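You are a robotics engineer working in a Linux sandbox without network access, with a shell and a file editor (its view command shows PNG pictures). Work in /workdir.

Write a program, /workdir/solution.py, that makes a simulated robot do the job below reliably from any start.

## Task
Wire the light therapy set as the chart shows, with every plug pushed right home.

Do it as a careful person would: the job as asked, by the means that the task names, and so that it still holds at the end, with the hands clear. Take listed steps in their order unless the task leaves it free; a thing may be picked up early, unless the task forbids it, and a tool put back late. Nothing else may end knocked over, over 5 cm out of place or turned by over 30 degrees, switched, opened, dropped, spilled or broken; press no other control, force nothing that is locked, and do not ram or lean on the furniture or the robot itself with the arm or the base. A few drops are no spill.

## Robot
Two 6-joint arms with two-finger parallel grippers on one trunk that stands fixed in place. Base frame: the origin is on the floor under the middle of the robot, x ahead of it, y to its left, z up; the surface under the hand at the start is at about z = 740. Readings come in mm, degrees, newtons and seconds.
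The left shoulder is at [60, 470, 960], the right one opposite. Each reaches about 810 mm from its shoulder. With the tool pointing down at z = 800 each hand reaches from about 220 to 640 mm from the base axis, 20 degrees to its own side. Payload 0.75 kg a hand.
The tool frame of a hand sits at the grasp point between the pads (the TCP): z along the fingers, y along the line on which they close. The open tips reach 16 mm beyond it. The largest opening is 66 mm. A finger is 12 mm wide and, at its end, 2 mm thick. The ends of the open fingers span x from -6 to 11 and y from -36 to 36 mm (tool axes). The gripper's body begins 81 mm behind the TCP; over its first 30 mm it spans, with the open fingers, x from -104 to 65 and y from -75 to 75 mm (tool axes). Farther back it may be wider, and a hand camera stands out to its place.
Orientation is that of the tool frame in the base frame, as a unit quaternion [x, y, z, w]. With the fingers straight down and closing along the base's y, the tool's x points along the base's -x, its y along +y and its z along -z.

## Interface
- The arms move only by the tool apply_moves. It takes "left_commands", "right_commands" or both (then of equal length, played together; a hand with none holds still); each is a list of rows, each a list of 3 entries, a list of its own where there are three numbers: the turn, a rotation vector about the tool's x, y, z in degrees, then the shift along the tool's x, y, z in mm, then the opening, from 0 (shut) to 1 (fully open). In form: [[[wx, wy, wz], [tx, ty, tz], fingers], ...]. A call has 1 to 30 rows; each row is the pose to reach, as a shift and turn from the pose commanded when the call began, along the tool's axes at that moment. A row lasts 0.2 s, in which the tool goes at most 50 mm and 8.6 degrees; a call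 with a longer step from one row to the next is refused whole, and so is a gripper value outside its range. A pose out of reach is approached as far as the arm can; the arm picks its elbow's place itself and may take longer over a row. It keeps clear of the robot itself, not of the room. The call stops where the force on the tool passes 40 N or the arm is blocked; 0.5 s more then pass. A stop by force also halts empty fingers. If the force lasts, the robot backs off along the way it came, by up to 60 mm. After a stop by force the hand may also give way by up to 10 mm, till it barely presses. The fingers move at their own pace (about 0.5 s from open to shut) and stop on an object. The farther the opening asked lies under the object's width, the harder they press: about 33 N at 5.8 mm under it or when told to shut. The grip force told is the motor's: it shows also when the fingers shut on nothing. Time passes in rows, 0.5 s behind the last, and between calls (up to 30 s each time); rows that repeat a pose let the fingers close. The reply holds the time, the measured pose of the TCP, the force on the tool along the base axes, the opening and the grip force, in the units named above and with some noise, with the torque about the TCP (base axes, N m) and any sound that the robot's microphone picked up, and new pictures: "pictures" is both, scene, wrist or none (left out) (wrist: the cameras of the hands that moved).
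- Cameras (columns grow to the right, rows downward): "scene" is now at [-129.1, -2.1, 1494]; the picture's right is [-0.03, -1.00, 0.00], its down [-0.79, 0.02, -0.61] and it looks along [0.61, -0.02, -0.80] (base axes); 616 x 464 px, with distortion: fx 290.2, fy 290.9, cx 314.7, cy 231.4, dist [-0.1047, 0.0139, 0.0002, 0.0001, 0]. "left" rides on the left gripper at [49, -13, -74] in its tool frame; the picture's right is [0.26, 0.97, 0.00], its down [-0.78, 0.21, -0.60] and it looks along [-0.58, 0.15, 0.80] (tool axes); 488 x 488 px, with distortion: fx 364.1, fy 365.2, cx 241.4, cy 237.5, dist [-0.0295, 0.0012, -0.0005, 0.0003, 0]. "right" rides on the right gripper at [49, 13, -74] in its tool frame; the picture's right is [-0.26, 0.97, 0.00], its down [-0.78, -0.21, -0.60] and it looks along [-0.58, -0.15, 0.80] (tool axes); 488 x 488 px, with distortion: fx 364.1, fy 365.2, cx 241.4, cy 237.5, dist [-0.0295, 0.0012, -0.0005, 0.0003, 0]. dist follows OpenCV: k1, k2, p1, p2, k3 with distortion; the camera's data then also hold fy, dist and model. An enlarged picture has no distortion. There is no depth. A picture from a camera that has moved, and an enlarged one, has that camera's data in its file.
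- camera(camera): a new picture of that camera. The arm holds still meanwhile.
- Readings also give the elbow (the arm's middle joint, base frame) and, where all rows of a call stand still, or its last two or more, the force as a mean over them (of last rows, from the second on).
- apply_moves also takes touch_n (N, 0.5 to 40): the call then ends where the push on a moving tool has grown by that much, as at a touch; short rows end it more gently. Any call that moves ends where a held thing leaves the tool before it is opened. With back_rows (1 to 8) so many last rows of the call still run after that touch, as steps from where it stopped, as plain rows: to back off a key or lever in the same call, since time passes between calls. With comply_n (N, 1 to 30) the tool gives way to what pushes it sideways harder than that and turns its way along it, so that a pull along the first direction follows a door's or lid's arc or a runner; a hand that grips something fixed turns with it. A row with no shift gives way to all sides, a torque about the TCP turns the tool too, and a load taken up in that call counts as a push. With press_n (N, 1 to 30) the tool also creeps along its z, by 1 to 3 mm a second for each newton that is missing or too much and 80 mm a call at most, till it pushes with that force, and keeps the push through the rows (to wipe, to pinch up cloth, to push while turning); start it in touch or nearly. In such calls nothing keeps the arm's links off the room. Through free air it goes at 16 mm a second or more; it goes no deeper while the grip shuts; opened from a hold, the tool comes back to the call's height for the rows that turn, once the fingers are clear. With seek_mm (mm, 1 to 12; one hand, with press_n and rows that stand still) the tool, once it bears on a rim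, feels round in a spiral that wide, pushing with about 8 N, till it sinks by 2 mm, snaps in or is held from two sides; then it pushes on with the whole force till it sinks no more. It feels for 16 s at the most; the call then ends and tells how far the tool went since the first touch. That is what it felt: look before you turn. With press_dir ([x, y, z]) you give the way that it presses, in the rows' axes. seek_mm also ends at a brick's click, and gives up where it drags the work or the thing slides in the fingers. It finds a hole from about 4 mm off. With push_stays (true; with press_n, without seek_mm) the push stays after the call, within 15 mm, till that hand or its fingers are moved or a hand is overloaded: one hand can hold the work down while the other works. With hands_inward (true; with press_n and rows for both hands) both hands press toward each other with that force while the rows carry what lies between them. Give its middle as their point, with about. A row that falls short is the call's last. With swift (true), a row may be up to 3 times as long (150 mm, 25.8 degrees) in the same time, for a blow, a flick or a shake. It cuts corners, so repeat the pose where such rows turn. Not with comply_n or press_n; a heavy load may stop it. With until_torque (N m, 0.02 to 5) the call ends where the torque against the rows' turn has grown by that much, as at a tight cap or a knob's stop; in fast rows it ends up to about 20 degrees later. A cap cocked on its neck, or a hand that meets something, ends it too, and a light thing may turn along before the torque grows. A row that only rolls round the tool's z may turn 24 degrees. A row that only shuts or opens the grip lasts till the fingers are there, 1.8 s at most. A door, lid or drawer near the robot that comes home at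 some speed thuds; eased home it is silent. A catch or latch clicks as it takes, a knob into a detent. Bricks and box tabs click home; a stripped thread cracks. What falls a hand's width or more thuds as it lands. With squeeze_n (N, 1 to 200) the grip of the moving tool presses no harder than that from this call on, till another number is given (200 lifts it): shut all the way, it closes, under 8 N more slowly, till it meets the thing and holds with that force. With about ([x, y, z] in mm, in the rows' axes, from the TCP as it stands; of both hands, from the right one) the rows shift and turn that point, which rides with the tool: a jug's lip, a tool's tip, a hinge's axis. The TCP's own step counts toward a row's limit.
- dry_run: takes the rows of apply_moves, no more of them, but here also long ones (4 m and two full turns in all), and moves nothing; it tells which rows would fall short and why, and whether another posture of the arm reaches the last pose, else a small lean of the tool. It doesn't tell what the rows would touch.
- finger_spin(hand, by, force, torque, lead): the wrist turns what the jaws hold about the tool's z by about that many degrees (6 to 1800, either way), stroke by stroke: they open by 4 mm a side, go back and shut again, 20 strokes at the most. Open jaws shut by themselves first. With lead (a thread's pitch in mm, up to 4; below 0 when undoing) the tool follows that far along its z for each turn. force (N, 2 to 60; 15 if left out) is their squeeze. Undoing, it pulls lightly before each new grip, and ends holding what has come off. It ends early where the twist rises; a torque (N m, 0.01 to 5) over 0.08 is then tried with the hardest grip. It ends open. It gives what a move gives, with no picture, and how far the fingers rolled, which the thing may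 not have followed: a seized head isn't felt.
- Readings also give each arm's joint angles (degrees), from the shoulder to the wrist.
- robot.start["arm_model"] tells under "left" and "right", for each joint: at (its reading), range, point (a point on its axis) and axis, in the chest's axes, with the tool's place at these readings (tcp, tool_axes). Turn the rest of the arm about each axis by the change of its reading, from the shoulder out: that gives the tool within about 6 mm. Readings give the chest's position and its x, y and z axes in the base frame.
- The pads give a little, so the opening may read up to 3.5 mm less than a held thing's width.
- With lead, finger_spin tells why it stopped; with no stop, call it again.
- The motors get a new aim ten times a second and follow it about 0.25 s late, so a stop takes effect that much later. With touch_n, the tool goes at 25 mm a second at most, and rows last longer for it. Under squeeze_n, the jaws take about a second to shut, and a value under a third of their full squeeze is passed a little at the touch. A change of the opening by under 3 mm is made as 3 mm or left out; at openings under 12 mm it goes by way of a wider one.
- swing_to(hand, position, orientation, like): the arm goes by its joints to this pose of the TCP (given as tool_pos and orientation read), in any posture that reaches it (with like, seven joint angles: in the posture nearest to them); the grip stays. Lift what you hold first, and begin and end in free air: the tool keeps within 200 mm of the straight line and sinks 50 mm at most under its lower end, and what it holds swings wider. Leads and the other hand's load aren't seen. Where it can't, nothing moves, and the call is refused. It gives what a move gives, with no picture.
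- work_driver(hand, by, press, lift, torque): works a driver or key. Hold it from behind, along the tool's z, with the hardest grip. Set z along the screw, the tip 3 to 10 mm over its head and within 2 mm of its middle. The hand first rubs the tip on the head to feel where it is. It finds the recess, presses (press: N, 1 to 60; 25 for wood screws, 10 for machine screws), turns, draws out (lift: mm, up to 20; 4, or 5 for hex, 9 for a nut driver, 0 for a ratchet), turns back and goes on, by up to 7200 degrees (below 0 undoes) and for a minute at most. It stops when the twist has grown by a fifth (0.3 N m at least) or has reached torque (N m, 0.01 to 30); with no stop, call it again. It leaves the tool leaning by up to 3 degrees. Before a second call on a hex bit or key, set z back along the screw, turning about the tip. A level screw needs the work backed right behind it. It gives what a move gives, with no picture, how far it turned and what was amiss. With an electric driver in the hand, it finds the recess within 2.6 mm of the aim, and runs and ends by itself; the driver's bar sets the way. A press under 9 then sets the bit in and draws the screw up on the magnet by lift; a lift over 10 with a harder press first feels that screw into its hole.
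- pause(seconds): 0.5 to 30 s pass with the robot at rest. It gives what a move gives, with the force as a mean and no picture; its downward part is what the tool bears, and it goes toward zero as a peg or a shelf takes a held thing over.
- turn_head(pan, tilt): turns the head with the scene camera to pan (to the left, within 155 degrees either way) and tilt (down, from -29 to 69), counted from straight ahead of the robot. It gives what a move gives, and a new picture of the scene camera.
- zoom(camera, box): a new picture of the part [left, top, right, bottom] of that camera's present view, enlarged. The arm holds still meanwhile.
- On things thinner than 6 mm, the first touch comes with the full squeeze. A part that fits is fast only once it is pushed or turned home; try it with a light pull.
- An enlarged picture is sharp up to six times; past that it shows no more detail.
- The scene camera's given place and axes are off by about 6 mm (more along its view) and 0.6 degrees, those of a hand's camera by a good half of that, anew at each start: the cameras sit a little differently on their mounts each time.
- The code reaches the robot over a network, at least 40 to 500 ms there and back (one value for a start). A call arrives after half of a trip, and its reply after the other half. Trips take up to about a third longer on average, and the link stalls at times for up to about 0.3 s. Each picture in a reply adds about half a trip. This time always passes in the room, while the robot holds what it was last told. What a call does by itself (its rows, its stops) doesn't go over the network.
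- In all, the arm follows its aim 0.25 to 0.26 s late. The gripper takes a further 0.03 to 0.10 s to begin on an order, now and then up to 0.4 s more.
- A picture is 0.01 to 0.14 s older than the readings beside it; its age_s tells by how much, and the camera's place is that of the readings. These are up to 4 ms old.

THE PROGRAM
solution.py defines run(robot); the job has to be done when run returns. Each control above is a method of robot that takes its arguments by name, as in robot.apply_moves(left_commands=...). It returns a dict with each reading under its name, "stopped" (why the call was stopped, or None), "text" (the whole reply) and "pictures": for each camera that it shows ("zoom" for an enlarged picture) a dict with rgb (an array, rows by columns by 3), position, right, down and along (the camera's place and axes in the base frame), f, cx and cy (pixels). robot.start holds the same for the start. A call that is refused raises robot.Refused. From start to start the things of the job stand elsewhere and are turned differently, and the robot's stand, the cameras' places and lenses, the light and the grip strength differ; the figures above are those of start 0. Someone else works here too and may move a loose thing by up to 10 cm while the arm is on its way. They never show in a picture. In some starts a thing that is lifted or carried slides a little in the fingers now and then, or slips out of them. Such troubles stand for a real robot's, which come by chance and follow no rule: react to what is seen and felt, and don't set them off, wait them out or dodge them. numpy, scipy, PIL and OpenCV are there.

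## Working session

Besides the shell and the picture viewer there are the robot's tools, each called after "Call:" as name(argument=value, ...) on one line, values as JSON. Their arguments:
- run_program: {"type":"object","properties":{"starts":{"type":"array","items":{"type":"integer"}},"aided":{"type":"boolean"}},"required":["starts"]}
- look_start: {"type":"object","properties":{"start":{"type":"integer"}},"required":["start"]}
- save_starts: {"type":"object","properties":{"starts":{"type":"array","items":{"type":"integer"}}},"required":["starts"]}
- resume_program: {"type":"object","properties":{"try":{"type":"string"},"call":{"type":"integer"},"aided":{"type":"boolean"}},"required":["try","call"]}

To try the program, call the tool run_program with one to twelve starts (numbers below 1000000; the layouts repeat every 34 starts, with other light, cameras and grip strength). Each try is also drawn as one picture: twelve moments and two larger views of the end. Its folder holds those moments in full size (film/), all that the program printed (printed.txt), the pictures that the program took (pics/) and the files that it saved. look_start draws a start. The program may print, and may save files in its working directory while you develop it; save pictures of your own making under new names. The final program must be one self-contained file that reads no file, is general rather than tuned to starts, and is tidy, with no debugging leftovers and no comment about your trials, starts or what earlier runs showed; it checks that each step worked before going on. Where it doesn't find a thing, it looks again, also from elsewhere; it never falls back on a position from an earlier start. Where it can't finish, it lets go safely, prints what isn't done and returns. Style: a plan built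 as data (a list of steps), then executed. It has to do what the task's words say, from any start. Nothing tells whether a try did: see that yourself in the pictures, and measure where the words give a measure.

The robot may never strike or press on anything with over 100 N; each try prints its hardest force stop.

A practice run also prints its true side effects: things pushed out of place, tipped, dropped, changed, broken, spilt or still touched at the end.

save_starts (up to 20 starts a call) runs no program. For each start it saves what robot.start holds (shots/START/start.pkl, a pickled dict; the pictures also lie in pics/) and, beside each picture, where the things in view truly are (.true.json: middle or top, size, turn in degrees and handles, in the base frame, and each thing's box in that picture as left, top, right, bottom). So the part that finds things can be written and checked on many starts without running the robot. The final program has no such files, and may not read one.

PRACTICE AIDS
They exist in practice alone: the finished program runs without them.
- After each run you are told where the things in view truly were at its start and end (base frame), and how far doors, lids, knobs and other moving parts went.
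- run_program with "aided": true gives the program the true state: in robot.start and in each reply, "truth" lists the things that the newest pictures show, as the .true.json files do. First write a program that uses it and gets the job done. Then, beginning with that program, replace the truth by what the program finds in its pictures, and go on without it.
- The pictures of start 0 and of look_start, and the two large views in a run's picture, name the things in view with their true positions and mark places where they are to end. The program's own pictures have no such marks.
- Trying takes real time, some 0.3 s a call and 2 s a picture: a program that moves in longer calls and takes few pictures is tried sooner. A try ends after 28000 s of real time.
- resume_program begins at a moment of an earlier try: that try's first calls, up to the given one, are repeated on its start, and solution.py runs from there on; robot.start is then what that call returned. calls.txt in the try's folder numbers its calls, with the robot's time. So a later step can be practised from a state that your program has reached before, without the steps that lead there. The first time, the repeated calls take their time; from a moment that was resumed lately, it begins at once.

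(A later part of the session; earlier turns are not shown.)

Call:
run_program(starts=[70,72,75,83,85,53,88,127,100,40,44,45], aided=true)

```text
start 70: the program ran to its end; ended at 915 s after 587 calls; force stops 0; side effects: none; picture: runs/028_start70/film.png
truly, at the start (base frame, mm): red lead middle [322.0, 216.0, 752.0]; red plug middle [302.0, 72.0, 756.0], turned -55.0 degrees; red plug middle [344.0, 72.0, 756.0], turned -5.0 degrees; yellow lead middle [326.0, -172.0, 752.0]; yellow plug middle [303.0, -36.0, 756.0], turned -174.0 degrees; yellow plug middle [345.0, -36.0, 756.0], turned -165.0 degrees; black lead middle [406.0, 217.0, 752.0]; black plug middle [386.0, 83.0, 756.0], turned -30.0 degrees; black plug middle [428.0, 84.0, 756.0], turned -92.0 degrees; blue lead middle [409.0, -171.0, 752.0]; blue plug middle [387.0, -27.0, 756.0], turned -5.0 degrees; blue plug middle [429.0, -27.0, 756.0], turned -172.0 degrees; lead board middle [366.0, 23.0, 744.0], turned -89.0 degrees; red light panel middle [565.0, -200.0, 813.0], turned -89.0 degrees; light controller middle [574.0, 4.0, 782.0], turned -93.0 degrees; blue light panel middle [612.0, 197.0, 813.0], turned -88.0 degrees
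truly, at the end (base frame, mm): red lead middle [372.0, -141.0, 757.0]; red plug middle [519.0, -201.0, 770.0], turned 89.0 degrees; red plug middle [506.0, -70.0, 770.0], turned 89.0 degrees; yellow lead middle [475.0, -166.0, 759.0]; yellow plug middle [501.0, -18.0, 770.0], turned -94.0 degrees; yellow plug middle [571.0, -327.0, 770.0], turned -120.0 degrees; black lead middle [424.0, 226.0, 756.0]; black plug middle [505.0, 87.0, 770.0], turned -90.0 degrees; black plug middle [567.0, 357.0, 770.0], turned 60.0 degrees; blue lead middle [404.0, 135.0, 762.0]; blue plug middle [565.0, 194.0, 770.0], turned 96.0 degrees; blue plug middle [512.0, 34.0, 770.0], turned -95.0 degrees; red light panel middle [565.0, -200.0, 813.0], turned -89.0 degrees
All eight plugs are home.

start 72: the program ran to its end; ended at 1113 s after 582 calls; force stops 0; side effects: none; picture: runs/028_start72/film.png
truly, at the start (base frame, mm): red lead middle [318.0, 282.0, 752.0]; red plug middle [296.0, 138.0, 756.0], turned -56.0 degrees; red plug middle [337.0, 138.0, 756.0], turned -6.0 degrees; yellow lead middle [314.0, -106.0, 752.0]; yellow plug middle [294.0, 30.0, 756.0], turned -175.0 degrees; yellow plug middle [336.0, 30.0, 756.0], turned -167.0 degrees; black lead middle [402.0, 281.0, 752.0]; black plug middle [380.0, 147.0, 756.0], turned -31.0 degrees; black plug middle [422.0, 147.0, 756.0], turned -93.0 degrees; blue lead middle [398.0, -107.0, 752.0]; blue plug middle [379.0, 37.0, 756.0], turned -6.0 degrees; blue plug middle [420.0, 37.0, 756.0], turned -173.0 degrees; lead board middle [358.0, 87.0, 744.0], turned -91.0 degrees; red light panel middle [567.0, -134.0, 813.0], turned -102.0 degrees; light controller middle [586.0, 55.0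, 782.0], turned -89.0 degrees; blue light panel middle [599.0, 250.0, 813.0], turned -99.0 degrees
truly, at the end (base frame, mm): red lead middle [381.0, -66.0, 757.0]; red plug middle [522.0, -124.0, 770.0], turned 78.0 degrees; red plug middle [524.0, -24.0, 770.0], turned -89.0 degrees; yellow lead middle [490.0, -131.0, 756.0]; yellow plug middle [515.0, 28.0, 770.0], turned 92.0 degrees; yellow plug middle [535.0, -274.0, 770.0], turned -105.0 degrees; black lead middle [433.0, 277.0, 756.0]; black plug middle [511.0, 133.0, 770.0], turned -82.0 degrees; black plug middle [575.0, 411.0, 770.0], turned -67.0 degrees; blue lead middle [467.0, 98.0, 767.0]; blue plug middle [553.0, 258.0, 770.0], turned -101.0 degrees; blue plug middle [522.0, 80.0, 770.0], turned 102.0 degrees; lead board middle [358.0, 87.0, 744.0], turned -91.0 degrees; session timer middle [588.0, -285.0, 782.0], turned -102.0 degrees
All eight plugs are home.

start 75: the program ran to its end; ended at 903 s after 588 calls; force stops 0; side effects: none; picture: runs/028_start75/film.png
truly, at the start (base frame, mm): red lead middle [308.0, 234.0, 752.0]; red plug middle [294.0, 90.0, 756.0], turned -53.0 degrees; red plug middle [336.0, 92.0, 756.0], turned -3.0 degrees; yellow lead middle [328.0, -153.0, 752.0]; yellow plug middle [300.0, -18.0, 756.0], turned -172.0 degrees; yellow plug middle [342.0, -16.0, 756.0], turned -163.0 degrees; black lead middle [391.0, 239.0, 752.0]; black plug middle [377.0, 104.0, 756.0], turned -27.0 degrees; black plug middle [419.0, 106.0, 756.0], turned -89.0 degrees; blue lead middle [412.0, -148.0, 752.0]; blue plug middle [383.0, -6.0, 756.0], turned -3.0 degrees; blue plug middle [425.0, -4.0, 756.0], turned -170.0 degrees; lead board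 middle [360.0, 43.0, 744.0], turned -87.0 degrees; blue light panel middle [583.0, 204.0, 813.0], turned -76.0 degrees; red light panel middle [578.0, -205.0, 813.0], turned -88.0 degrees; light controller middle [584.0, -4.0, 782.0], turned -96.0 degrees
truly, at the end (base frame, mm): red lead middle [383.0, -143.0, 756.0]; red plug middle [532.0, -207.0, 770.0], turned 91.0 degrees; red plug middle [512.0, -75.0, 770.0], turned -87.0 degrees; yellow lead middle [484.0, -192.0, 760.0]; yellow plug middle [509.0, -23.0, 770.0], turned -97.0 degrees; yellow plug middle [565.0, -333.0, 770.0], turned -112.0 degrees; black lead middle [427.0, 211.0, 756.0]; black plug middle [518.0, 81.0, 770.0], turned -75.0 degrees; black plug middle [569.0, 325.0, 770.0], turned -68.0 degrees; blue lead middle [439.0, 36.0, 761.0]; blue plug middle [538.0, 193.0, 770.0], turned 104.0 degrees; blue plug middle [523.0, 28.0, 770.0], turned 85.0 degrees
All eight plugs are home.

start 83: the program ran to its end; ended at 1186 s after 595 calls; force stops 0; side effects: none; picture: runs/028_start83/film.png
truly, at the start (base frame, mm): red lead middle [324.0, 235.0, 752.0]; red plug middle [302.0, 92.0, 756.0], turned -56.0 degrees; red plug middle [344.0, 92.0, 756.0], turned -6.0 degrees; yellow lead middle [321.0, -152.0, 752.0]; yellow plug middle [301.0, -16.0, 756.0], turned -175.0 degrees; yellow plug middle [343.0, -17.0, 756.0], turned -167.0 degrees; black lead middle [408.0, 235.0, 752.0]; black plug middle [386.0, 101.0, 756.0], turned -31.0 degrees; black plug middle [428.0, 101.0, 756.0], turned -93.0 degrees; blue lead middle [405.0, -153.0, 752.0]; blue plug middle [385.0, -9.0, 756.0], turned -6.0 degrees; blue plug middle [427.0, -9.0, 756.0], turned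 -173.0 degrees; lead board middle [364.0, 41.0, 744.0], turned -90.0 degrees; blue light panel middle [562.0, 203.0, 813.0], turned -75.0 degrees; light controller middle [576.0, 2.0, 782.0], turned -93.0 degrees; red light panel middle [575.0, -200.0, 813.0], turned -72.0 degrees
truly, at the end (base frame, mm): red lead middle [384.0, -151.0, 756.0]; red plug middle [531.0, -214.0, 770.0], turned -72.0 degrees; red plug middle [509.0, -73.0, 770.0], turned 86.0 degrees; yellow lead middle [485.0, -203.0, 756.0]; yellow plug middle [503.0, -21.0, 770.0], turned -93.0 degrees; yellow plug middle [565.0, -345.0, 770.0], turned -88.0 degrees; black lead middle [413.0, 227.0, 756.0]; black plug middle [506.0, 84.0, 770.0], turned -79.0 degrees; black plug middle [548.0, 354.0, 770.0], turned -86.0 degrees; blue lead middle [429.0, 38.0, 762.0]; blue plug middle [517.0, 190.0, 770.0], turned 108.0 degrees; blue plug middle [514.0, 31.0, 770.0], turned -94.0 degrees; blue light panel middle [562.0, 203.0, 813.0], turned -75.0 degrees
All eight plugs are home.

start 85: the program ran to its end; ended at 1180 s after 656 calls; force stops 0; side effects: none; picture: runs/028_start85/film.png
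truly, at the start (base frame, mm): red lead middle [332.0, 206.0, 752.0]; red plug middle [304.0, 63.0, 756.0], turned -58.0 degrees; red plug middle [346.0, 61.0, 756.0], turned -8.0 degrees; yellow lead middle [315.0, -181.0, 752.0]; yellow plug middle [300.0, -45.0, 756.0], turned -177.0 degrees; yellow plug middle [342.0, -47.0, 756.0], turned -168.0 degrees; black lead middle [416.0, 203.0, 752.0]; black plug middle [389.0, 70.0, 756.0], turned -33.0 degrees; black plug middle [431.0, 68.0, 756.0], turned -95.0 degrees; blue lead middle [399.0, -185.0, 752.0]; blue plug middle [384.0, -40.0, 756.0], turned -8.0 degrees; blue plug middle [426.0, -42.0, 756.0], turned -175.0 degrees; lead board middle [365.0, 11.0, 744.0], turned -92.0 degrees; blue light panel middle [564.0, 213.0, 813.0], turned -88.0 degrees; red light panel middle [579.0, -195.0, 813.0], turned -69.0 degrees; light controller middle [582.0, 14.0, 782.0], turned -82.0 degrees
truly, at the end (base frame, mm): red lead middle [396.0, -168.0, 757.0]; red plug middle [536.0, -212.0, 770.0], turned 101.0 degrees; red plug middle [529.0, -73.0, 770.0], turned -82.0 degrees; yellow lead middle [497.0, -197.0, 755.0]; yellow plug middle [514.0, -23.0, 770.0], turned -83.0 degrees; yellow plug middle [555.0, -344.0, 770.0], turned -92.0 degrees; black lead middle [428.0, 225.0, 756.0]; black plug middle [496.0, 80.0, 770.0], turned -79.0 degrees; black plug middle [577.0, 357.0, 770.0], turned -74.0 degrees; blue lead middle [390.0, 81.0, 764.0]; blue plug middle [517.0, 212.0, 770.0], turned 93.0 degrees; blue plug middle [514.0, 30.0, 770.0], turned -82.0 degrees; blue light panel middle [563.0, 214.0, 813.0], turned -89.0 degrees; session timer middle [610.0, -344.0, 782.0], turned -90.0 degrees
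All eight plugs are home.

start 53: the program ran to its end; ended at 901 s after 586 calls; force stops 0; side effects: none; picture: runs/028_start53/film.png
truly, at the start (base frame, mm): red lead middle [322.0, 167.0, 752.0]; red plug middle [299.0, 23.0, 756.0], turned -56.0 degrees; red plug middle [341.0, 23.0, 756.0], turned -6.0 degrees; yellow lead middle [318.0, -221.0, 752.0]; yellow plug middle [298.0, -85.0, 756.0], turned -175.0 degrees; yellow plug middle [340.0, -85.0, 756.0], turned -167.0 degrees; black lead middle [406.0, 166.0, 752.0]; black plug middle [383.0, 32.0, 756.0], turned -31.0 degrees; black plug middle [425.0, 32.0, 756.0], turned -93.0 degrees; blue lead middle [401.0, -222.0, 752.0]; blue plug middle [382.0, -78.0, 756.0], turned -6.0 degrees; blue plug middle [424.0, -78.0, 756.0], turned -173.0 degrees; lead board middle [361.0, -28.0, 744.0], turned -91.0 degrees; red light panel middle [580.0, -255.0, 813.0], turned -122.0 degrees; blue light panel middle [594.0, 153.0, 813.0], turned -82.0 degrees; light controller middle [590.0, -49.0, 782.0], turned -84.0 degrees
truly, at the end (base frame, mm): red lead middle [401.0, -179.0, 757.0]; red plug middle [541.0, -231.0, 770.0], turned 58.0 degrees; red plug middle [535.0, -133.0, 770.0], turned -144.0 degrees; yellow lead middle [492.0, -252.0, 755.0]; yellow plug middle [521.0, -82.0, 770.0], turned -87.0 degrees; yellow plug middle [545.0, -410.0, 770.0], turned -110.0 degrees; black lead middle [391.0, 160.0, 756.0]; black plug middle [509.0, 21.0, 770.0], turned -82.0 degrees; black plug middle [506.0, 286.0, 770.0], turned -88.0 degrees; blue lead middle [412.0, 23.0, 766.0]; blue plug middle [548.0, 147.0, 770.0], turned 100.0 degrees; blue plug middle [524.0,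 -30.0, 770.0], turned -85.0 degrees; power pack middle [570.0, 281.0, 771.0], turned -95.0 degrees; session timer middle [596.0, -428.0, 782.0], turned -108.0 degrees; red light panel middle [580.0, -255.0, 813.0], turned -122.0 degrees
All eight plugs are home.

start 88: the program ran to its end; ended at 954 s after 600 calls; force stops 0; side effects: none; picture: runs/028_start88/film.png
truly, at the start (base frame, mm): red lead middle [316.0, 232.0, 752.0]; red plug middle [300.0, 88.0, 756.0], turned -54.0 degrees; red plug middle [342.0, 89.0, 756.0], turned -4.0 degrees; yellow lead middle [330.0, -155.0, 752.0]; yellow plug middle [304.0, -20.0, 756.0], turned -173.0 degrees; yellow plug middle [346.0, -19.0, 756.0], turned -164.0 degrees; black lead middle [400.0, 236.0, 752.0]; black plug middle [383.0, 101.0, 756.0], turned -28.0 degrees; black plug middle [425.0, 103.0, 756.0], turned -90.0 degrees; blue lead middle [413.0, -152.0, 752.0]; blue plug middle [388.0, -9.0, 756.0], turned -3.0 degrees; blue plug middle [429.0, -8.0, 756.0], turned -171.0 degrees; lead board middle [365.0, 40.0, 744.0], turned -88.0 degrees; red light panel middle [592.0, -207.0, 813.0], turned -85.0 degrees; light controller middle [585.0, 17.0, 782.0], turned -82.0 degrees; blue light panel middle [578.0, 222.0, 813.0], turned -85.0 degrees
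truly, at the end (base frame, mm): red lead middle [400.0, -155.0, 756.0]; red plug middle [546.0, -211.0, 770.0], turned 94.0 degrees; red plug middle [533.0, -70.0, 770.0], turned -21.0 degrees; yellow lead middle [506.0, -182.0, 755.0]; yellow plug middle [518.0, -20.0, 770.0], turned -83.0 degrees; yellow plug middle [561.0, -326.0, 770.0], turned -103.0 degrees; black lead middle [435.0, 218.0, 756.0]; black plug middle [500.0, 84.0, 769.0], turned -76.0 degrees; black plug middle [585.0, 347.0, 770.0], turned -59.0 degrees; blue lead middle [464.0, 41.0, 766.0]; blue plug middle [532.0, 218.0, 770.0], turned 96.0 degrees; blue plug middle [518.0, 33.0, 770.0], turned -82.0 degrees
All eight plugs are home.

start 127: the program ran to its end; ended at 963 s after 578 calls; force stops 0; side effects: none; picture: runs/028_start127/film.png
truly, at the start (base frame, mm): red lead middle [323.0, 244.0, 752.0]; red plug middle [302.0, 100.0, 756.0], turned -76.0 degrees; red plug middle [344.0, 100.0, 756.0], turned -6.0 degrees; yellow lead middle [323.0, -144.0, 752.0]; yellow plug middle [302.0, -8.0, 756.0], turned -174.0 degrees; yellow plug middle [344.0, -8.0, 756.0], turned -167.0 degrees; black lead middle [407.0, 244.0, 752.0]; black plug middle [386.0, 110.0, 756.0], turned -31.0 degrees; black plug middle [428.0, 110.0, 756.0], turned -110.0 degrees; blue lead middle [407.0, -144.0, 752.0]; blue plug middle [386.0, 0.0, 756.0], turned -5.0 degrees; blue plug middle [428.0, 0.0, 756.0], turned -172.0 degrees; blue light panel middle [560.0, 270.0, 813.0], turned -63.0 degrees; lead board middle [365.0, 50.0, 744.0], turned -90.0 degrees; red light panel middle [571.0, -146.0, 813.0], turned -85.0 degrees; power pack middle [593.0, 414.0, 771.0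], turned -73.0 degrees
truly, at the end (base frame, mm): red lead middle [389.0, -99.0, 757.0]; red plug middle [525.0, -149.0, 770.0], turned 88.0 degrees; red plug middle [534.0, -31.0, 770.0], turned -80.0 degrees; yellow lead middle [483.0, -165.0, 756.0]; yellow plug middle [513.0, 17.0, 770.0], turned -77.0 degrees; yellow plug middle [521.0, -316.0, 770.0], turned 88.0 degrees; black lead middle [399.0, 252.0, 756.0]; black plug middle [486.0, 118.0, 770.0], turned -74.0 degrees; black plug middle [532.0, 394.0, 770.0], turned -71.0 degrees; blue lead middle [394.0, 105.0, 764.0]; blue plug middle [518.0, 248.0, 770.0], turned 117.0 degrees; blue plug middle [508.0, 70.0, 770.0], turned -77.0 degrees; blue light panel middle [560.0, 269.0, 813.0], turned -63.0 degrees; session timer middle [575.0, -320.0, 782.0], turned -94.0 degrees; power pack middle [593.0, 414.0, 771.0], turned -72.0 degrees
All eight plugs are home.

start 100: the program ran to its end; ended at 1842 s after 1052 calls; force stops 0; side effects: none; picture: runs/028_start100/film.png
truly, at the start (base frame, mm): red lead middle [322.0, 101.0, 752.0]; red plug middle [302.0, -43.0, 756.0], turned -55.0 degrees; red plug middle [343.0, -42.0, 756.0], turned -5.0 degrees; yellow lead middle [324.0, -286.0, 752.0]; yellow plug middle [302.0, -151.0, 756.0], turned -174.0 degrees; yellow plug middle [344.0, -150.0, 756.0], turned -166.0 degrees; black lead middle [406.0, 102.0, 752.0]; black plug middle [386.0, -32.0, 756.0], turned -30.0 degrees; black plug middle [428.0, -31.0, 756.0], turned -92.0 degrees; blue lead middle [408.0, -286.0, 752.0]; blue plug middle [386.0, -142.0, 756.0], turned -5.0 degrees; blue plug middle [428.0, -142.0, 756.0], turned -172.0 degrees; session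 timer middle [602.0, -445.0, 782.0], turned -96.0 degrees; red light panel middle [593.0, -302.0, 813.0], turned -96.0 degrees; blue light panel middle [562.0, 116.0, 813.0], turned -82.0 degrees; lead board middle [365.0, -92.0, 744.0], turned -90.0 degrees
truly, at the end (base frame, mm): red lead middle [434.0, -227.0, 758.0]; red plug middle [547.0, -298.0, 770.0], turned -93.0 degrees; red plug middle [594.0, -180.0, 770.0], turned -72.0 degrees; yellow lead middle [498.0, -313.0, 757.0]; yellow plug middle [573.0, -132.0, 769.0], turned -77.0 degrees; yellow plug middle [549.0, -439.0, 770.0], turned -98.0 degrees; black lead middle [410.0, 97.0, 759.0]; black plug middle [537.0, -34.0, 770.0], turned 105.0 degrees; black plug middle [506.0, 252.0, 770.0], turned 3.0 degrees; blue lead middle [543.0, -69.0, 774.0]; blue plug middle [516.0, 110.0, 770.0], turned 98.0 degrees; blue plug middle [564.0, -81.0, 770.0], turned -70.0 degrees; power pack middle [566.0, 275.0, 771.0], turned -69.0 degrees; lead board middle [377.0, -102.0, 744.0], turned -92.0 degrees; red light panel middle [593.0, -302.0, 813.0], turned -96.0 degrees
Not done: red plug home in the controller

start 40: the program ran to its end; ended at 1161 s after 596 calls; force stops 0; side effects: none; picture: runs/028_start40/film.png
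truly, at the start (base frame, mm): red lead middle [324.0, 145.0, 752.0]; red plug middle [298.0, 2.0, 756.0], turned -57.0 degrees; red plug middle [340.0, 1.0, 756.0], turned -8.0 degrees; yellow lead middle [312.0, -242.0, 752.0]; yellow plug middle [295.0, -106.0, 756.0], turned -176.0 degrees; yellow plug middle [337.0, -107.0, 756.0], turned -168.0 degrees; black lead middle [408.0, 143.0, 752.0]; black plug middle [383.0, 10.0, 756.0], turned -32.0 degrees; black plug middle [425.0, 9.0, 756.0], turned -94.0 degrees; blue lead middle [396.0, -244.0, 752.0]; blue plug middle [379.0, -100.0, 756.0], turned -7.0 degrees; blue plug middle [421.0, -101.0, 756.0], turned -174.0 degrees; lead board middle [360.0, -50.0, 744.0], turned -92.0 degrees; blue light panel middle [564.0, 150.0, 813.0], turned -95.0 degrees; red light panel middle [575.0, -251.0, 813.0], turned -93.0 degrees; light controller middle [579.0, -52.0, 782.0], turned -89.0 degrees
truly, at the end (base frame, mm): red lead middle [379.0, -196.0, 756.0]; red plug middle [529.0, -249.0, 770.0], turned -91.0 degrees; red plug middle [510.0, -126.0, 770.0], turned 84.0 degrees; yellow lead middle [483.0, -254.0, 757.0]; yellow plug middle [503.0, -74.0, 770.0], turned -92.0 degrees; yellow plug middle [563.0, -404.0, 770.0], turned -110.0 degrees; black lead middle [415.0, 167.0, 756.0]; black plug middle [503.0, 31.0, 770.0], turned -89.0 degrees; black plug middle [559.0, 284.0, 770.0], turned -82.0 degrees; blue lead middle [383.0, 79.0, 761.0]; blue plug middle [517.0, 154.0, 770.0], turned 86.0 degrees; blue plug middle [512.0, -22.0, 770.0], turned -92.0 degrees; red light panel middle [575.0, -251.0, 813.0], turned -93.0 degrees
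All eight plugs are home.

start 44: the program ran to its end; ended at 998 s after 619 calls; force stops 0; side effects: none; picture: runs/028_start44/film.png
truly, at the start (base frame, mm): red lead middle [312.0, 185.0, 752.0]; red plug middle [295.0, 41.0, 756.0], turned -54.0 degrees; red plug middle [337.0, 42.0, 756.0], turned -4.0 degrees; yellow lead middle [325.0, -202.0, 752.0]; yellow plug middle [299.0, -67.0, 756.0], turned -173.0 degrees; yellow plug middle [341.0, -66.0, 756.0], turned -164.0 degrees; black lead middle [395.0, 188.0, 752.0]; black plug middle [379.0, 54.0, 756.0], turned -29.0 degrees; black plug middle [421.0, 55.0, 756.0], turned -90.0 degrees; blue lead middle [408.0, -199.0, 752.0]; blue plug middle [383.0, -56.0, 756.0], turned -4.0 degrees; blue plug middle [425.0, -55.0, 756.0], turned -171.0 degrees; blue light panel middle [563.0, 196.0, 813.0], turned -101.0 degrees; lead board middle [360.0, -7.0, 744.0], turned -88.0 degrees; light controller middle [590.0, 0.0, 782.0], turned -90.0 degrees; red light panel middle [598.0, -212.0, 813.0], turned -88.0 degrees
truly, at the end (base frame, mm): red lead middle [401.0, -164.0, 756.0]; red plug middle [551.0, -213.0, 770.0], turned -86.0 degrees; red plug middle [526.0, -78.0, 770.0], turned 90.0 degrees; yellow lead middle [484.0, -202.0, 756.0]; yellow plug middle [518.0, -26.0, 770.0], turned -93.0 degrees; yellow plug middle [527.0, -362.0, 770.0], turned 84.0 degrees; black lead middle [419.0, 203.0, 756.0]; black plug middle [516.0, 78.0, 770.0], turned -84.0 degrees; black plug middle [558.0, 323.0, 770.0], turned -70.0 degrees; blue lead middle [386.0, 121.0, 757.0]; blue plug middle [517.0, 205.0, 770.0], turned -103.0 degrees; blue plug middle [526.0, 26.0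, 770.0], turned 91.0 degrees; session timer middle [581.0, -372.0, 782.0], turned -100.0 degrees; blue light panel middle [563.0, 196.0, 813.0], turned -101.0 degrees
All eight plugs are home.

start 45: the program ran to its end; ended at 983 s after 601 calls; force stops 0; side effects: none; picture: runs/028_start45/film.png
truly, at the start (base frame, mm): red lead middle [309.0, 162.0, 752.0]; red plug middle [295.0, 17.0, 756.0], turned -53.0 degrees; red plug middle [337.0, 19.0, 756.0], turned -3.0 degrees; yellow lead middle [328.0, -225.0, 752.0]; yellow plug middle [300.0, -91.0, 756.0], turned -172.0 degrees; yellow plug middle [343.0, -89.0, 756.0], turned -163.0 degrees; black lead middle [393.0, 166.0, 752.0]; black plug middle [379.0, 31.0, 756.0], turned -28.0 degrees; black plug middle [421.0, 34.0, 756.0], turned -90.0 degrees; blue lead middle [412.0, -221.0, 752.0]; blue plug middle [384.0, -79.0, 756.0], turned -3.0 degrees; blue plug middle [426.0, -77.0, 756.0], turned -170.0 degrees; lead board middle [361.0, -30.0, 744.0], turned -87.0 degrees; blue light panel middle [603.0, 151.0, 813.0], turned -100.0 degrees; light controller middle [572.0, -60.0, 782.0], turned -95.0 degrees; power pack middle [583.0, 298.0, 771.0], turned -93.0 degrees
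truly, at the end (base frame, mm): red lead middle [400.0, -213.0, 757.0]; red plug middle [565.0, -248.0, 770.0], turned 78.0 degrees; red plug middle [502.0, -132.0, 770.0], turned -99.0 degrees; yellow lead middle [472.0, -259.0, 759.0]; yellow plug middle [498.0, -80.0, 770.0], turned -97.0 degrees; yellow plug middle [549.0, -411.0, 770.0], turned -100.0 degrees; black lead middle [399.0, 169.0, 756.0]; black plug middle [505.0, 24.0, 770.0], turned -93.0 degrees; black plug middle [519.0, 301.0, 770.0], turned 49.0 degrees; blue lead middle [401.0, 89.0, 759.0]; blue plug middle [557.0, 159.0, 770.0], turned 83.0 degrees; blue plug middle [511.0, -29.0, 770.0], turned -96.0 degrees; power pack middle [583.0, 298.0, 771.0], turned -93.0 degrees; session timer middle [603.0, -418.0, 782.0], turned -98.0 degrees
All eight plugs are home.
```

```bash
cd /workdir; python3 dev/summ.py 028 | cut -c1-260; python3 dev/truth.py 028 | cut -c1-220; grep -v "leads\|F=\| at -\|sight\|\[s0\|^carry\|candidate\|^survey [brtp]\|^down\|^close\|^hover" runs/028_start100/trace.txt | cut -c1-190 | head -150
```

```text
028_start100 1838.7 1051 bla>p f bla>c f blu>b blu>c yel>c yel>t f HAUL [449:the blue cord had to be lifted off the red plug fi] f red>r HAUL red>c!NOSNAP red>c!NOSNAP red>c!NOSNAP red>c!NOSNAP red>c!NOSNAP red>c!NOSNAP red>c!NOSNAP red>c!NOSNAP [990:no hand r
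028_start127 960.1 577 bla>p bla>c f blu>b blu>c yel>c yel>t f red>r red>c | All eight plugs are home.
028_start40 1157.3 595 bla>p bla>c f blu>b blu>c yel>c HAUL [358:the blue cord had to be lifted off the yellow plug] yel>t f red>r red>c | All eight plugs are home.
028_start44 995.6 618 bla>p bla>c f blu>b blu>c yel>c yel>t f red>r [524:width] red>c | All eight plugs are home.
028_start45 979.8 600 bla>p bla>c f blu>b blu>c yel>c yel>t f red>r red>c | All eight plugs are home.
028_start53 897.8 585 bla>p bla>c f blu>b blu>c yel>c yel>t f red>r [501:blocked] red>c | All eight plugs are home.
028_start70 911.7 586 bla>p bla>c f blu>b blu>c yel>c yel>t f red>r red>c | All eight plugs are home.
028_start72 1109.7 581 bla>p bla>c f blu>b blu>c yel>c yel>t f red>r red>c | All eight plugs are home.
028_start75 899.9 587 bla>p bla>c f blu>b blu>c yel>c yel>t f [420:a cord holds the red plug back] red>r red>c | All eight plugs are home.
028_start83 1181.9 594 bla>p bla>c f blu>b blu>c yel>c yel>t f red>r red>c | All eight plugs are home.
028_start85 1176.8 655 bla>p bla>c f blu>b blu>c yel>c yel>t f red>r [520:a cord holds the red plug back] HAUL [555:the blue cord had to be lifted off the red plug fi] red>c | All eight plugs are home.
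028_start88 950.9 599 bla>p bla>c f blu>b blu>c yel>c yel>t f red>r red>c | All eight plugs are home.
028_start100 [0.2, -0.1, 0.0, 3.8, -0.1, -0.3, -0.2, 0.3] {'timer': (1, 0), 'controller': (46, 19), 'lead': (16, -2)}
028_start127 [0.3, 0.5, 0.5, -0.3, 0.5, -0.3, -0.4, 0.2] {'red': (1, 0), 'blue': (1, 0), 'power': (0, 1)}
028_start40 [0.4, 0.5, 0.6, 0.6, 0.7, -0.5, 1.2, 0.4] {'controller': (4, -2)}
028_start44 [0.0, 0.0, 0.0, 0.0, 0.4, 0.5, 0.4, 0.3] {'timer': (0, 1)}
028_start45 [1.1, 0.5, 1.0, 0.5, 0.2, 0.4, -0.1, 0.1] {'controller': (1, 0), 'timer': (0, -1), 'red': (1, 0)}
028_start53 [0.2, 0.6, 1.1, 0.5, 0.0, -0.7, -0.4, 0.2] {'lead': (15, -2), 'controller': (1, 0), 'timer': (0, 1), 'blue': (1, 0)}
028_start70 [-0.8, -0.5, -0.3, 0.0, 0.5, -0.5, 0.6, 0.4] {'timer': (1, 1), 'blue': (1, 0)}
028_start72 [0.6, 0.6, 0.5, 0.4, 0.0, -0.4, -0.4, 0.5] {'controller': (1, 0), 'blue': (1, -1)}
028_start75 [0.5, 0.0, 0.6, 0.2, -0.2, -0.5, 0.5, 1.2] {'blue': (0, -1)}
028_start83 [0.2, -0.6, -0.3, -1.0, 0.3, -0.3, -0.4, 0.1] {}
028_start85 [-0.4, -0.3, -0.0, 1.0, -0.5, -0.3, 0.5, 0.5] {'lead': (1, 0), 'controller': (1, 1), 'blue': (1, -1)}
028_start88 [0.8, 0.1, -0.5, -0.4, -0.3, -0.3, -0.2, -0.0] {'timer': (0, -1)}
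STEP survey () 0 0.0
survey controller 1 (array([512.36, -94.6 , 740.  ]), -0.0, np.float64(0.64))
STEP calibrate () 8 7.2
survey controller 1 (array([512.28, -95.32, 740.  ]), -0.1, np.float64(0.61))
cal controller 0.93 [ 19.38 -25.81  14.06  -1.56  -4.5   -1.81] 0.58
    [-0.66 -1.13  1.07  3.41  3.43 -0.09 -2.29 -1.76 -1.03  0.    0.08  0.   -0.   -0.   -0.    0.    0.    0.   -0.    0.    0.   -0.   -0.   -0.    0.58 -0.04 -0.13  0.02  0.25 -0.04 -0.  
  0.    0.    0.  ] 4.2
cal controller 0.9 [ 0.6   0.26  2.16  0.22 -0.08  0.5 ] 0.56
    [-0.32 -1.08  1.29  3.05  3.22  0.52 -2.09 -1.75 -1.06  0.27  0.09 -0.01 -0.    0.    0.   -0.   -0.   -0.   -0.   -0.    0.   -0.    0.   -0.    0.84  0.12 -0.19 -0.06  0.29 -0.14 -0.03
  0.    0.    0.  ] 7.2
cal controller 0.85 [-1.43 -0.55 -0.51 -0.28  0.28 -0.71] 0.57
    [-0.52 -0.83  0.79  3.07  3.55  0.17 -2.1  -1.78 -1.11  0.29  0.04 -0.   -0.    0.   -0.    0.   -0.   -0.   -0.    0.   -0.    0.    0.   -0.    0.71 -0.04 -0.16  0.02  0.28 -0.08 -0.  
  0.    0.    0.  ] 8.4
cal controller 0.87 [ 0.51  0.92  0.72 -0.29 -0.22 -0.29] 0.55
    [-0.4  -1.05  1.12  3.12  3.55  0.39 -1.53 -1.64 -1.16  0.14 -0.02 -0.01  0.    0.   -0.    0.    0.   -0.   -0.    0.    0.   -0.    0.    0.    0.59  0.11 -0.13 -0.05  0.21 -0.08 -0.02
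  0.    0.    0.  ] 12.1
cal controller 0.88 [ 0.17 -1.49 -0.18 -0.06  0.1  -0.62] 0.57
    [-0.48 -0.77  0.61  3.1   3.7   0.25 -1.29 -1.65 -1.19  0.16  0.08 -0.    0.    0.   -0.    0.    0.    0.   -0.   -0.   -0.   -0.   -0.    0.    0.67 -0.03 -0.15  0.01  0.26 -0.08 -0.  
  0.    0.    0.  ] 17.6
cal controller 0.95 [ 0.31 -1.38  1.03  0.12 -0.06  0.18] 0.57
    [-0.52 -0.25 -0.2   2.98  3.89  0.16 -1.49 -1.57 -1.35  0.27  0.22 -0.   -0.    0.    0.    0.    0.   -0.    0.    0.   -0.    0.    0.   -0.    0.89 -0.2  -0.21  0.09  0.37 -0.09  0.02
  0.    0.    0.  ] 22.4
cal controller 0.84 [ 0.39 -0.27 -0.25 -0.09 -0.26 -0.1 ] 0.56
    [-0.55 -0.21 -0.27  2.98  3.9   0.11 -1.57 -1.45 -1.37  0.28  0.27 -0.    0.   -0.   -0.    0.   -0.    0.    0.   -0.    0.   -0.    0.   -0.    0.88 -0.23 -0.21  0.11  0.37 -0.09  0.02
  0.    0.    0.  ] 24.2
cal power pack 0.93 [ 2.9   4.54  1.44 -0.43 -0.01  1.01] 0.55
    [-0.87 -0.27 -0.2   2.99  3.85  0.1  -1.75 -1.43 -1.07  0.25  0.29 -0.   -0.   -0.   -0.    0.    0.    0.    0.   -0.    0.   -0.   -0.   -0.    1.28 -0.5  -6.38  0.24  0.07 -0.18 -0.23
  0.    0.    0.  ] 29.2
cal power pack 0.81 [ 0.71 -0.74  2.31  0.02  0.01  0.11] 0.56
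    [-0.9  -0.42  0.04  2.96  3.8   0.06 -1.62 -1.44 -0.8   0.32  0.25 -0.   -0.    0.   -0.    0.   -0.   -0.   -0.    0.    0.    0.    0.   -0.    1.21 -0.49 -6.17  0.24  0.05 -0.15 -0.24
  0.    0.    0.  ] 44.0
cal controller 0.79 [ 21.27 -27.25  -9.87  -1.66  -0.02  -3.95] 0.54
    [-1.19 -0.42  0.05  2.96  3.79  0.04 -1.62 -1.39 -0.79  0.33  0.25 -0.    1.85 -1.86  1.13  1.21 -0.73 -2.48  1.28  2.35 -1.4  -0.07  0.01 -0.04  0.98 -0.67 -5.58  0.33 -0.07 -0.34 -0.1 
  0.    0.    0.  ] 47.3
cal controller 0.57 [-4.73  2.25  8.97 -1.45 -3.43 -2.08] 0.61
    [-2.01 -0.56  0.28  2.94  3.74 -0.13 -1.47 -0.81 -0.75  0.42  0.22  0.    1.16  2.46 -4.18  0.67  1.72 -2.75  3.46  2.09 -4.7  -1.37 -0.1  -0.05  0.08 -1.07 -4.11  0.56 -0.42 -0.91  0.39
  0.    0.    0.  ] 200.3
cal controller 0.72 [20.52 26.65 19.72  4.7  -2.86  2.16] 0.55
    [-1.1  -0.51  0.2   2.95  3.76 -0.06 -1.51 -1.06 -0.77  0.38  0.22  0.    1.   -1.52  2.2   1.45 -2.25 -3.09  3.26  4.33 -8.42 -0.56 -0.05 -0.05  0.84 -0.57 -5.9   0.28 -0.05 -0.29 -0.05
  0.    0.    0.  ] 461.1
cal controller 0.82 [ 1.28 -0.43 -2.08  0.11  1.24  0.1 ] 0.58
    [-1.55 -0.48  0.14  2.95  3.77 -0.03 -1.56 -1.16 -0.78  0.36  0.23  0.    0.91 -0.89  1.2   1.28 -2.04 -3.59  3.49  4.85 -8.42 -0.45  0.04 -0.05  0.6  -0.85 -4.92  0.43 -0.22 -0.59  0.12
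  0.    0.    0.  ] 517.7
cal controller 0.89 [ 3.47  1.06  1.63  0.32 -0.24 -0.24] 0.58
    [-1.96 -0.46  0.12  2.95  3.78 -0.02 -1.58 -1.2  -0.78  0.36  0.24  0.    0.83 -0.04  0.13  1.16 -1.81 -4.02  3.34  4.83 -9.17 -0.42  0.1  -0.06  0.34 -1.09 -4.06  0.56 -0.39 -0.86  0.27
  0.    0.    0.  ] 525.7
cal controller 0.94 [ 0.92  0.67 -0.2   0.13 -0.01 -0.21] 0.59
    [-2.   -0.47  0.13  2.95  3.77 -0.02 -1.58 -1.18 -0.78  0.36  0.24  0.    0.83  0.03  0.01  1.12 -1.77 -4.08  3.52  4.74 -9.33 -0.42  0.15 -0.06  0.3  -1.11 -3.98  0.58 -0.4  -0.89  0.29
  0.    0.    0.  ] 530.9
cal controller 0.86 [ 0.63 -0.18  0.05  0.06 -0.32 -0.11] 0.59
    [-2.   -0.47  0.12  2.95  3.78 -0.02 -1.58 -1.19 -0.78  0.36  0.24  0.    0.83  0.03  0.01  1.14 -1.77 -4.12  3.52  4.67 -9.42 -0.4   0.16 -0.06  0.31 -1.11 -3.98  0.58 -0.4  -0.89  0.29
  0.    0.    0.  ] 533.2
cal timer 0.95 [ 0.59 -0.72  1.2   0.25  0.32  0.72] 0.6
    [-2.   -0.47  0.12  2.95  3.77 -0.02 -1.58 -1.19 -0.77  0.36  0.24  0.    0.85  0.01  0.05  1.15 -1.79 -4.1   3.36  4.67 -9.18 -0.39  0.13 -0.06  0.31 -1.09 -4.84  0.59 -0.39 -0.96 -0.09
  0.13 -0.19  0.52] 535.9
cal timer 0.92 [-0.6   1.31  1.68  0.29  0.48  0.39] 0.6
    [-2.08 -0.47  0.13  2.95  3.77 -0.03 -1.58 -1.17 -0.76  0.36  0.24  0.    0.83  0.11 -0.16  1.07 -1.77 -4.14  3.64  4.84 -8.83 -0.35  0.21 -0.06  0.32 -1.14 -4.95  0.61 -0.43 -1.    0.05
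  0.03 -0.28  0.78] 554.8
survey controller 1 (array([512.27, -94.64, 740.  ]), -0.0, np.float64(0.64))
STEP connect ('power pack', 'black', 'far') 52 77.1
survey controller 1 (array([530.24, -89.84, 740.  ]), 1.2, np.float64(0.87))
way 3.25 left 40 0 [426.58 -37.43 756.5 ] -88.91 least 3.19
inspect power pack 0.71 [-0.67  0.92  2.   -0.23 -0.16  0.34] [511.09 267.39 742.  ]
shut 13.3 [ 1.57 -0.    0.26]
#100 poke tip [ 2.36  0.35 -0.71] tilt [-0.13  0.06] F [-5.  6.  4.] [('black plug', [497, 249, 769]), ('power pack', [566, 275, 771])]
watch 0.64 [ 0.23 -0.16 -3.38 -0.02  0.09 -0.27]
  #107 apply_moves None ['heard: snap']
inspect power pack 0.79 [ 0.57 -1.65 -1.16 -0.21  0.13  0.31] [511.32 265.59 741.7 ]
  gap 0.6 1.0 [-0.25 -0.17 -0.06 -0.   -0.19  0.48]
RESULT power pack black True 0.25 [('black plug', [506, 252, 770]), ('power pack', [566, 275, 771])]
STEP connect ('controller', 'black', 'far') 113 165.1
survey controller 1 (array([530.24, -89.8 , 740.  ]), 1.2, np.float64(0.87))
way inf right 25 16 [385.86  38.88 756.5 ] -63.21 least 2.78
ferry left [385.86  38.88 756.5 ] -63.21 20 [405.  -20.  756.5] 0.0
shut 13.6 [ 1.46 -0.   -0.03]
STEP connect ('controller', 'black', 'far') 144 202.1
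survey controller 1 (array([530.24, -89.8 , 740.  ]), 1.2, np.float64(0.87))
way 3.65 right 25 16 [401.54 -26.86 756.5 ] -31.99 least 2.78
inspect controller 0.91 [ 0.19 -0.35 -0.96  0.1  -0.11  0.07] [530.43 -90.15 739.04]
shut 13.6 [-1.07  0.    1.46]
#176 poke tip [ 1.67 -0.36 -0.28] tilt [-0.22 -0.12] F [-11. -10.   3.] [('black plug', [507, -22, 770]), ('light cont', [590, -100, 782])]
watch 0.31 [ 0.44 -0.02 -0.94  0.02  0.08  0.11]
  #181 apply_moves None ['heard: snap']
inspect controller 0.84 [ 0.02  1.06 -0.66 -0.03  0.1   0.04] [530.23 -89.57 739.06]
  gap 0.44 1.0 [-0.02 -0.25  0.1  -0.    0.68 -0.03]
RESULT controller black True 0.02 [('black plug', [516, -22, 770]), ('light cont', [590, -100, 782])]
STEP connect ('blue panel', 'blue', 'near') 187 263.9
survey controller 1 (array([530.24, -89.82, 740.  ]), 1.2, np.float64(0.85))
way inf left 30 0 [ 397.52 -139.94  756.5 ] 89.84 least 1.22
ferry right [ 397.52 -139.94  756.5 ] 89.84 20 [ 345.  -100.   756.5] -60.0
shut 13.6 [-0.56 -0.    0.13]
STEP connect ('blue panel', 'blue', 'near') 232 316.5
survey controller 1 (array([530.24, -89.82, 740.  ]), 1.2, np.float64(0.85))
way 4.1 left 30 0 [363.28 -84.27 756.5 ] -1.98 least 1.22
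inspect blue panel 0.81 [-0.8   0.77  1.64 -0.13 -0.3   0.34] [514.87 120.93 741.64]
shut 13.6 [1.29 0.   0.62]
#268 poke tip [ 1.88 -0.38  0.24] tilt [ 0.16 -0.13] F [-4.  8.  3.] [('blue plug', [488, 106, 770]), ('blue light', [562, 116, 813])]
watch 0.6 [-0.15 -0.08 -0.01 -0.    0.   -0.19]
  #281 apply_moves None ['heard: snap']
inspect blue panel 0.67 [-0.09 -2.57 -1.37 -0.01  0.08  0.1 ] [515.03 118.59 741.72]
  gap 0.7 1.0 [ 0.83 -0.02  0.05 -0.    0.06  0.15]
RESULT blue panel blue True -0.83 [('blue plug', [516, 110, 770]), ('blue light', [562, 117, 813])]
STEP connect ('controller', 'blue', 'near') 287 415.3
survey controller 1 (array([530.25, -89.79, 740.  ]), 1.2, np.float64(0.85))
way 1.27 right 25 8 [ 457.91 -176.59  756.5 ] -8.8 least 1.27
inspect controller 0.93 [ 0.34 -0.67 -0.94  0.08 -0.15 -0.02] [530.6  -90.45 739.06]
shut 13.6 [ 0.2  -0.   -0.03]
#317 poke tip [ 1.52 -0.11 -0.24] tilt [-0.14  0.07] F [-8. -8.  2.] [('blue plug', [497, -74, 769]), ('light cont', [590, -100, 782])]
watch 0.47 [-0.17  0.24 -0.53  0.09  0.1   0.3 ]
  #331 apply_moves None ['heard: snap']
inspect controller 0.88 [ 0.23  0.6  -1.01 -0.07  0.15 -0.03] [530.3  -89.3  739.11]
  gap 0.73 1.0 [-0.16 -0.01 -0.   -0.    0.52  0.07]
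RESULT controller blue True 0.16 [('blue plug', [526, -74, 770]), ('light cont', [590, -100, 782])]
STEP connect ('controller', 'yellow', 'near') 337 510.9
survey controller 1 (array([530.34, -89.74, 740.  ]), 1.1, np.float64(0.84))
way 1.01 right 15 8 [ 330.49 -116.2   756.5 ] 83.04 least 0.83
inspect controller 0.9 [ 0.43 -0.43 -0.38  0.04 -0.16 -0.04] [530.78 -90.16 739.62]
shut 13.6 [ 1.66  0.   -0.33]
#375 poke tip [ 2.29 -0.2  -0.28] tilt [0.11 0.02] F [-10.  -6.   2.] [('yellow plu', [506, -126, 770]), ('light cont', [590, -100, 782])]
watch 0.42 [ 0.09  0.17 -0.39  0.01  0.04 -0.01]
  #381 apply_moves None ['heard: snap']
inspect controller 0.87 [-0.45  0.45 -0.77  0.09  0.15  0.1 ] [530.2  -89.75 739.29]
  gap 0.71 1.0 [-0.   -0.05  0.01  0.    0.46 -0.16]
RESULT controller yellow True 0.0 [('yellow plu', [518, -126, 770]), ('light cont', [590, -100, 782])]
STEP connect ('timer', 'yellow', 'near') 387 584.2
survey controller 1 (array([530.39, -89.74, 740.  ]), 1.1, np.float64(0.83))
way 1.3 right 15 16 [420.75 -53.74 756.5 ] 78.32 least 1.3
inspect timer 0.92 [-0.94  0.43  1.02  0.19  0.2  -0.07] [ 566.67 -429.96  741.02]
shut 13.6 [ 0.89  0.   -0.37]
#430 poke tip [1.78 0.74 0.06] tilt [0.24 0.19] F [-9. -0.  2.] [('yellow plu', [536, -438, 770]), ('session ti', [602, -445, 782])]
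watch 0.75 [-0.93  0.28  0.7   0.01  0.06 -0.18]
watch 0.68 [ 0.59  0.25 -0.29 -0.    0.07 -0.2 ]
watch 0.64 [ 1.3   0.1  -0.28  0.    0.06 -0.41]
  #443 apply_moves None ['heard: snap']
inspect timer 0.91 [ 1.39  0.68 -0.73 -0.04  0.09 -0.58] [ 568.26 -429.56  740.46]
  gap 0.75 1.0 [ 1.46 -0.07  0.02  0.   -0.13  0.05]
RESULT timer yellow True -1.46 [('yellow plu', [549, -439, 770]), ('session ti', [603, -445, 782])]
STEP connect ('red panel', 'red', 'near') 449 682.1
survey controller 1 (array([530.39, -89.79, 740.  ]), 1.1, np.float64(0.83))
way inf right 35 -16 [315.98 -47.13 756.5 ] -90.16 least 1.87
ferry right [315.98 -47.13 756.5 ] -90.16 0 [ 330.  -140.   756.5] -60.0
haul left [293.16 -18.78 751.  ] -40.0 0 [66.27 54.82  0.  ]
cord 17.3 [296.76 -12.55 764.2 ] -30.0
cord width 2.3
cord width 2.3
SETBACK the blue cord had to be lifted off the red plug first
STEP connect ('red panel', 'red', 'near') 469 720.0
survey controller 1 (array([530.39, -89.77, 740.  ]), 1.1, np.float64(0.83))
way inf right 35 -16 [316.07 -47.11 756.5 ] -89.87 least 1.87
ferry right [316.07 -47.11 756.5 ] -89.87 0 [ 330.  -140.   756.5] -60.0
```

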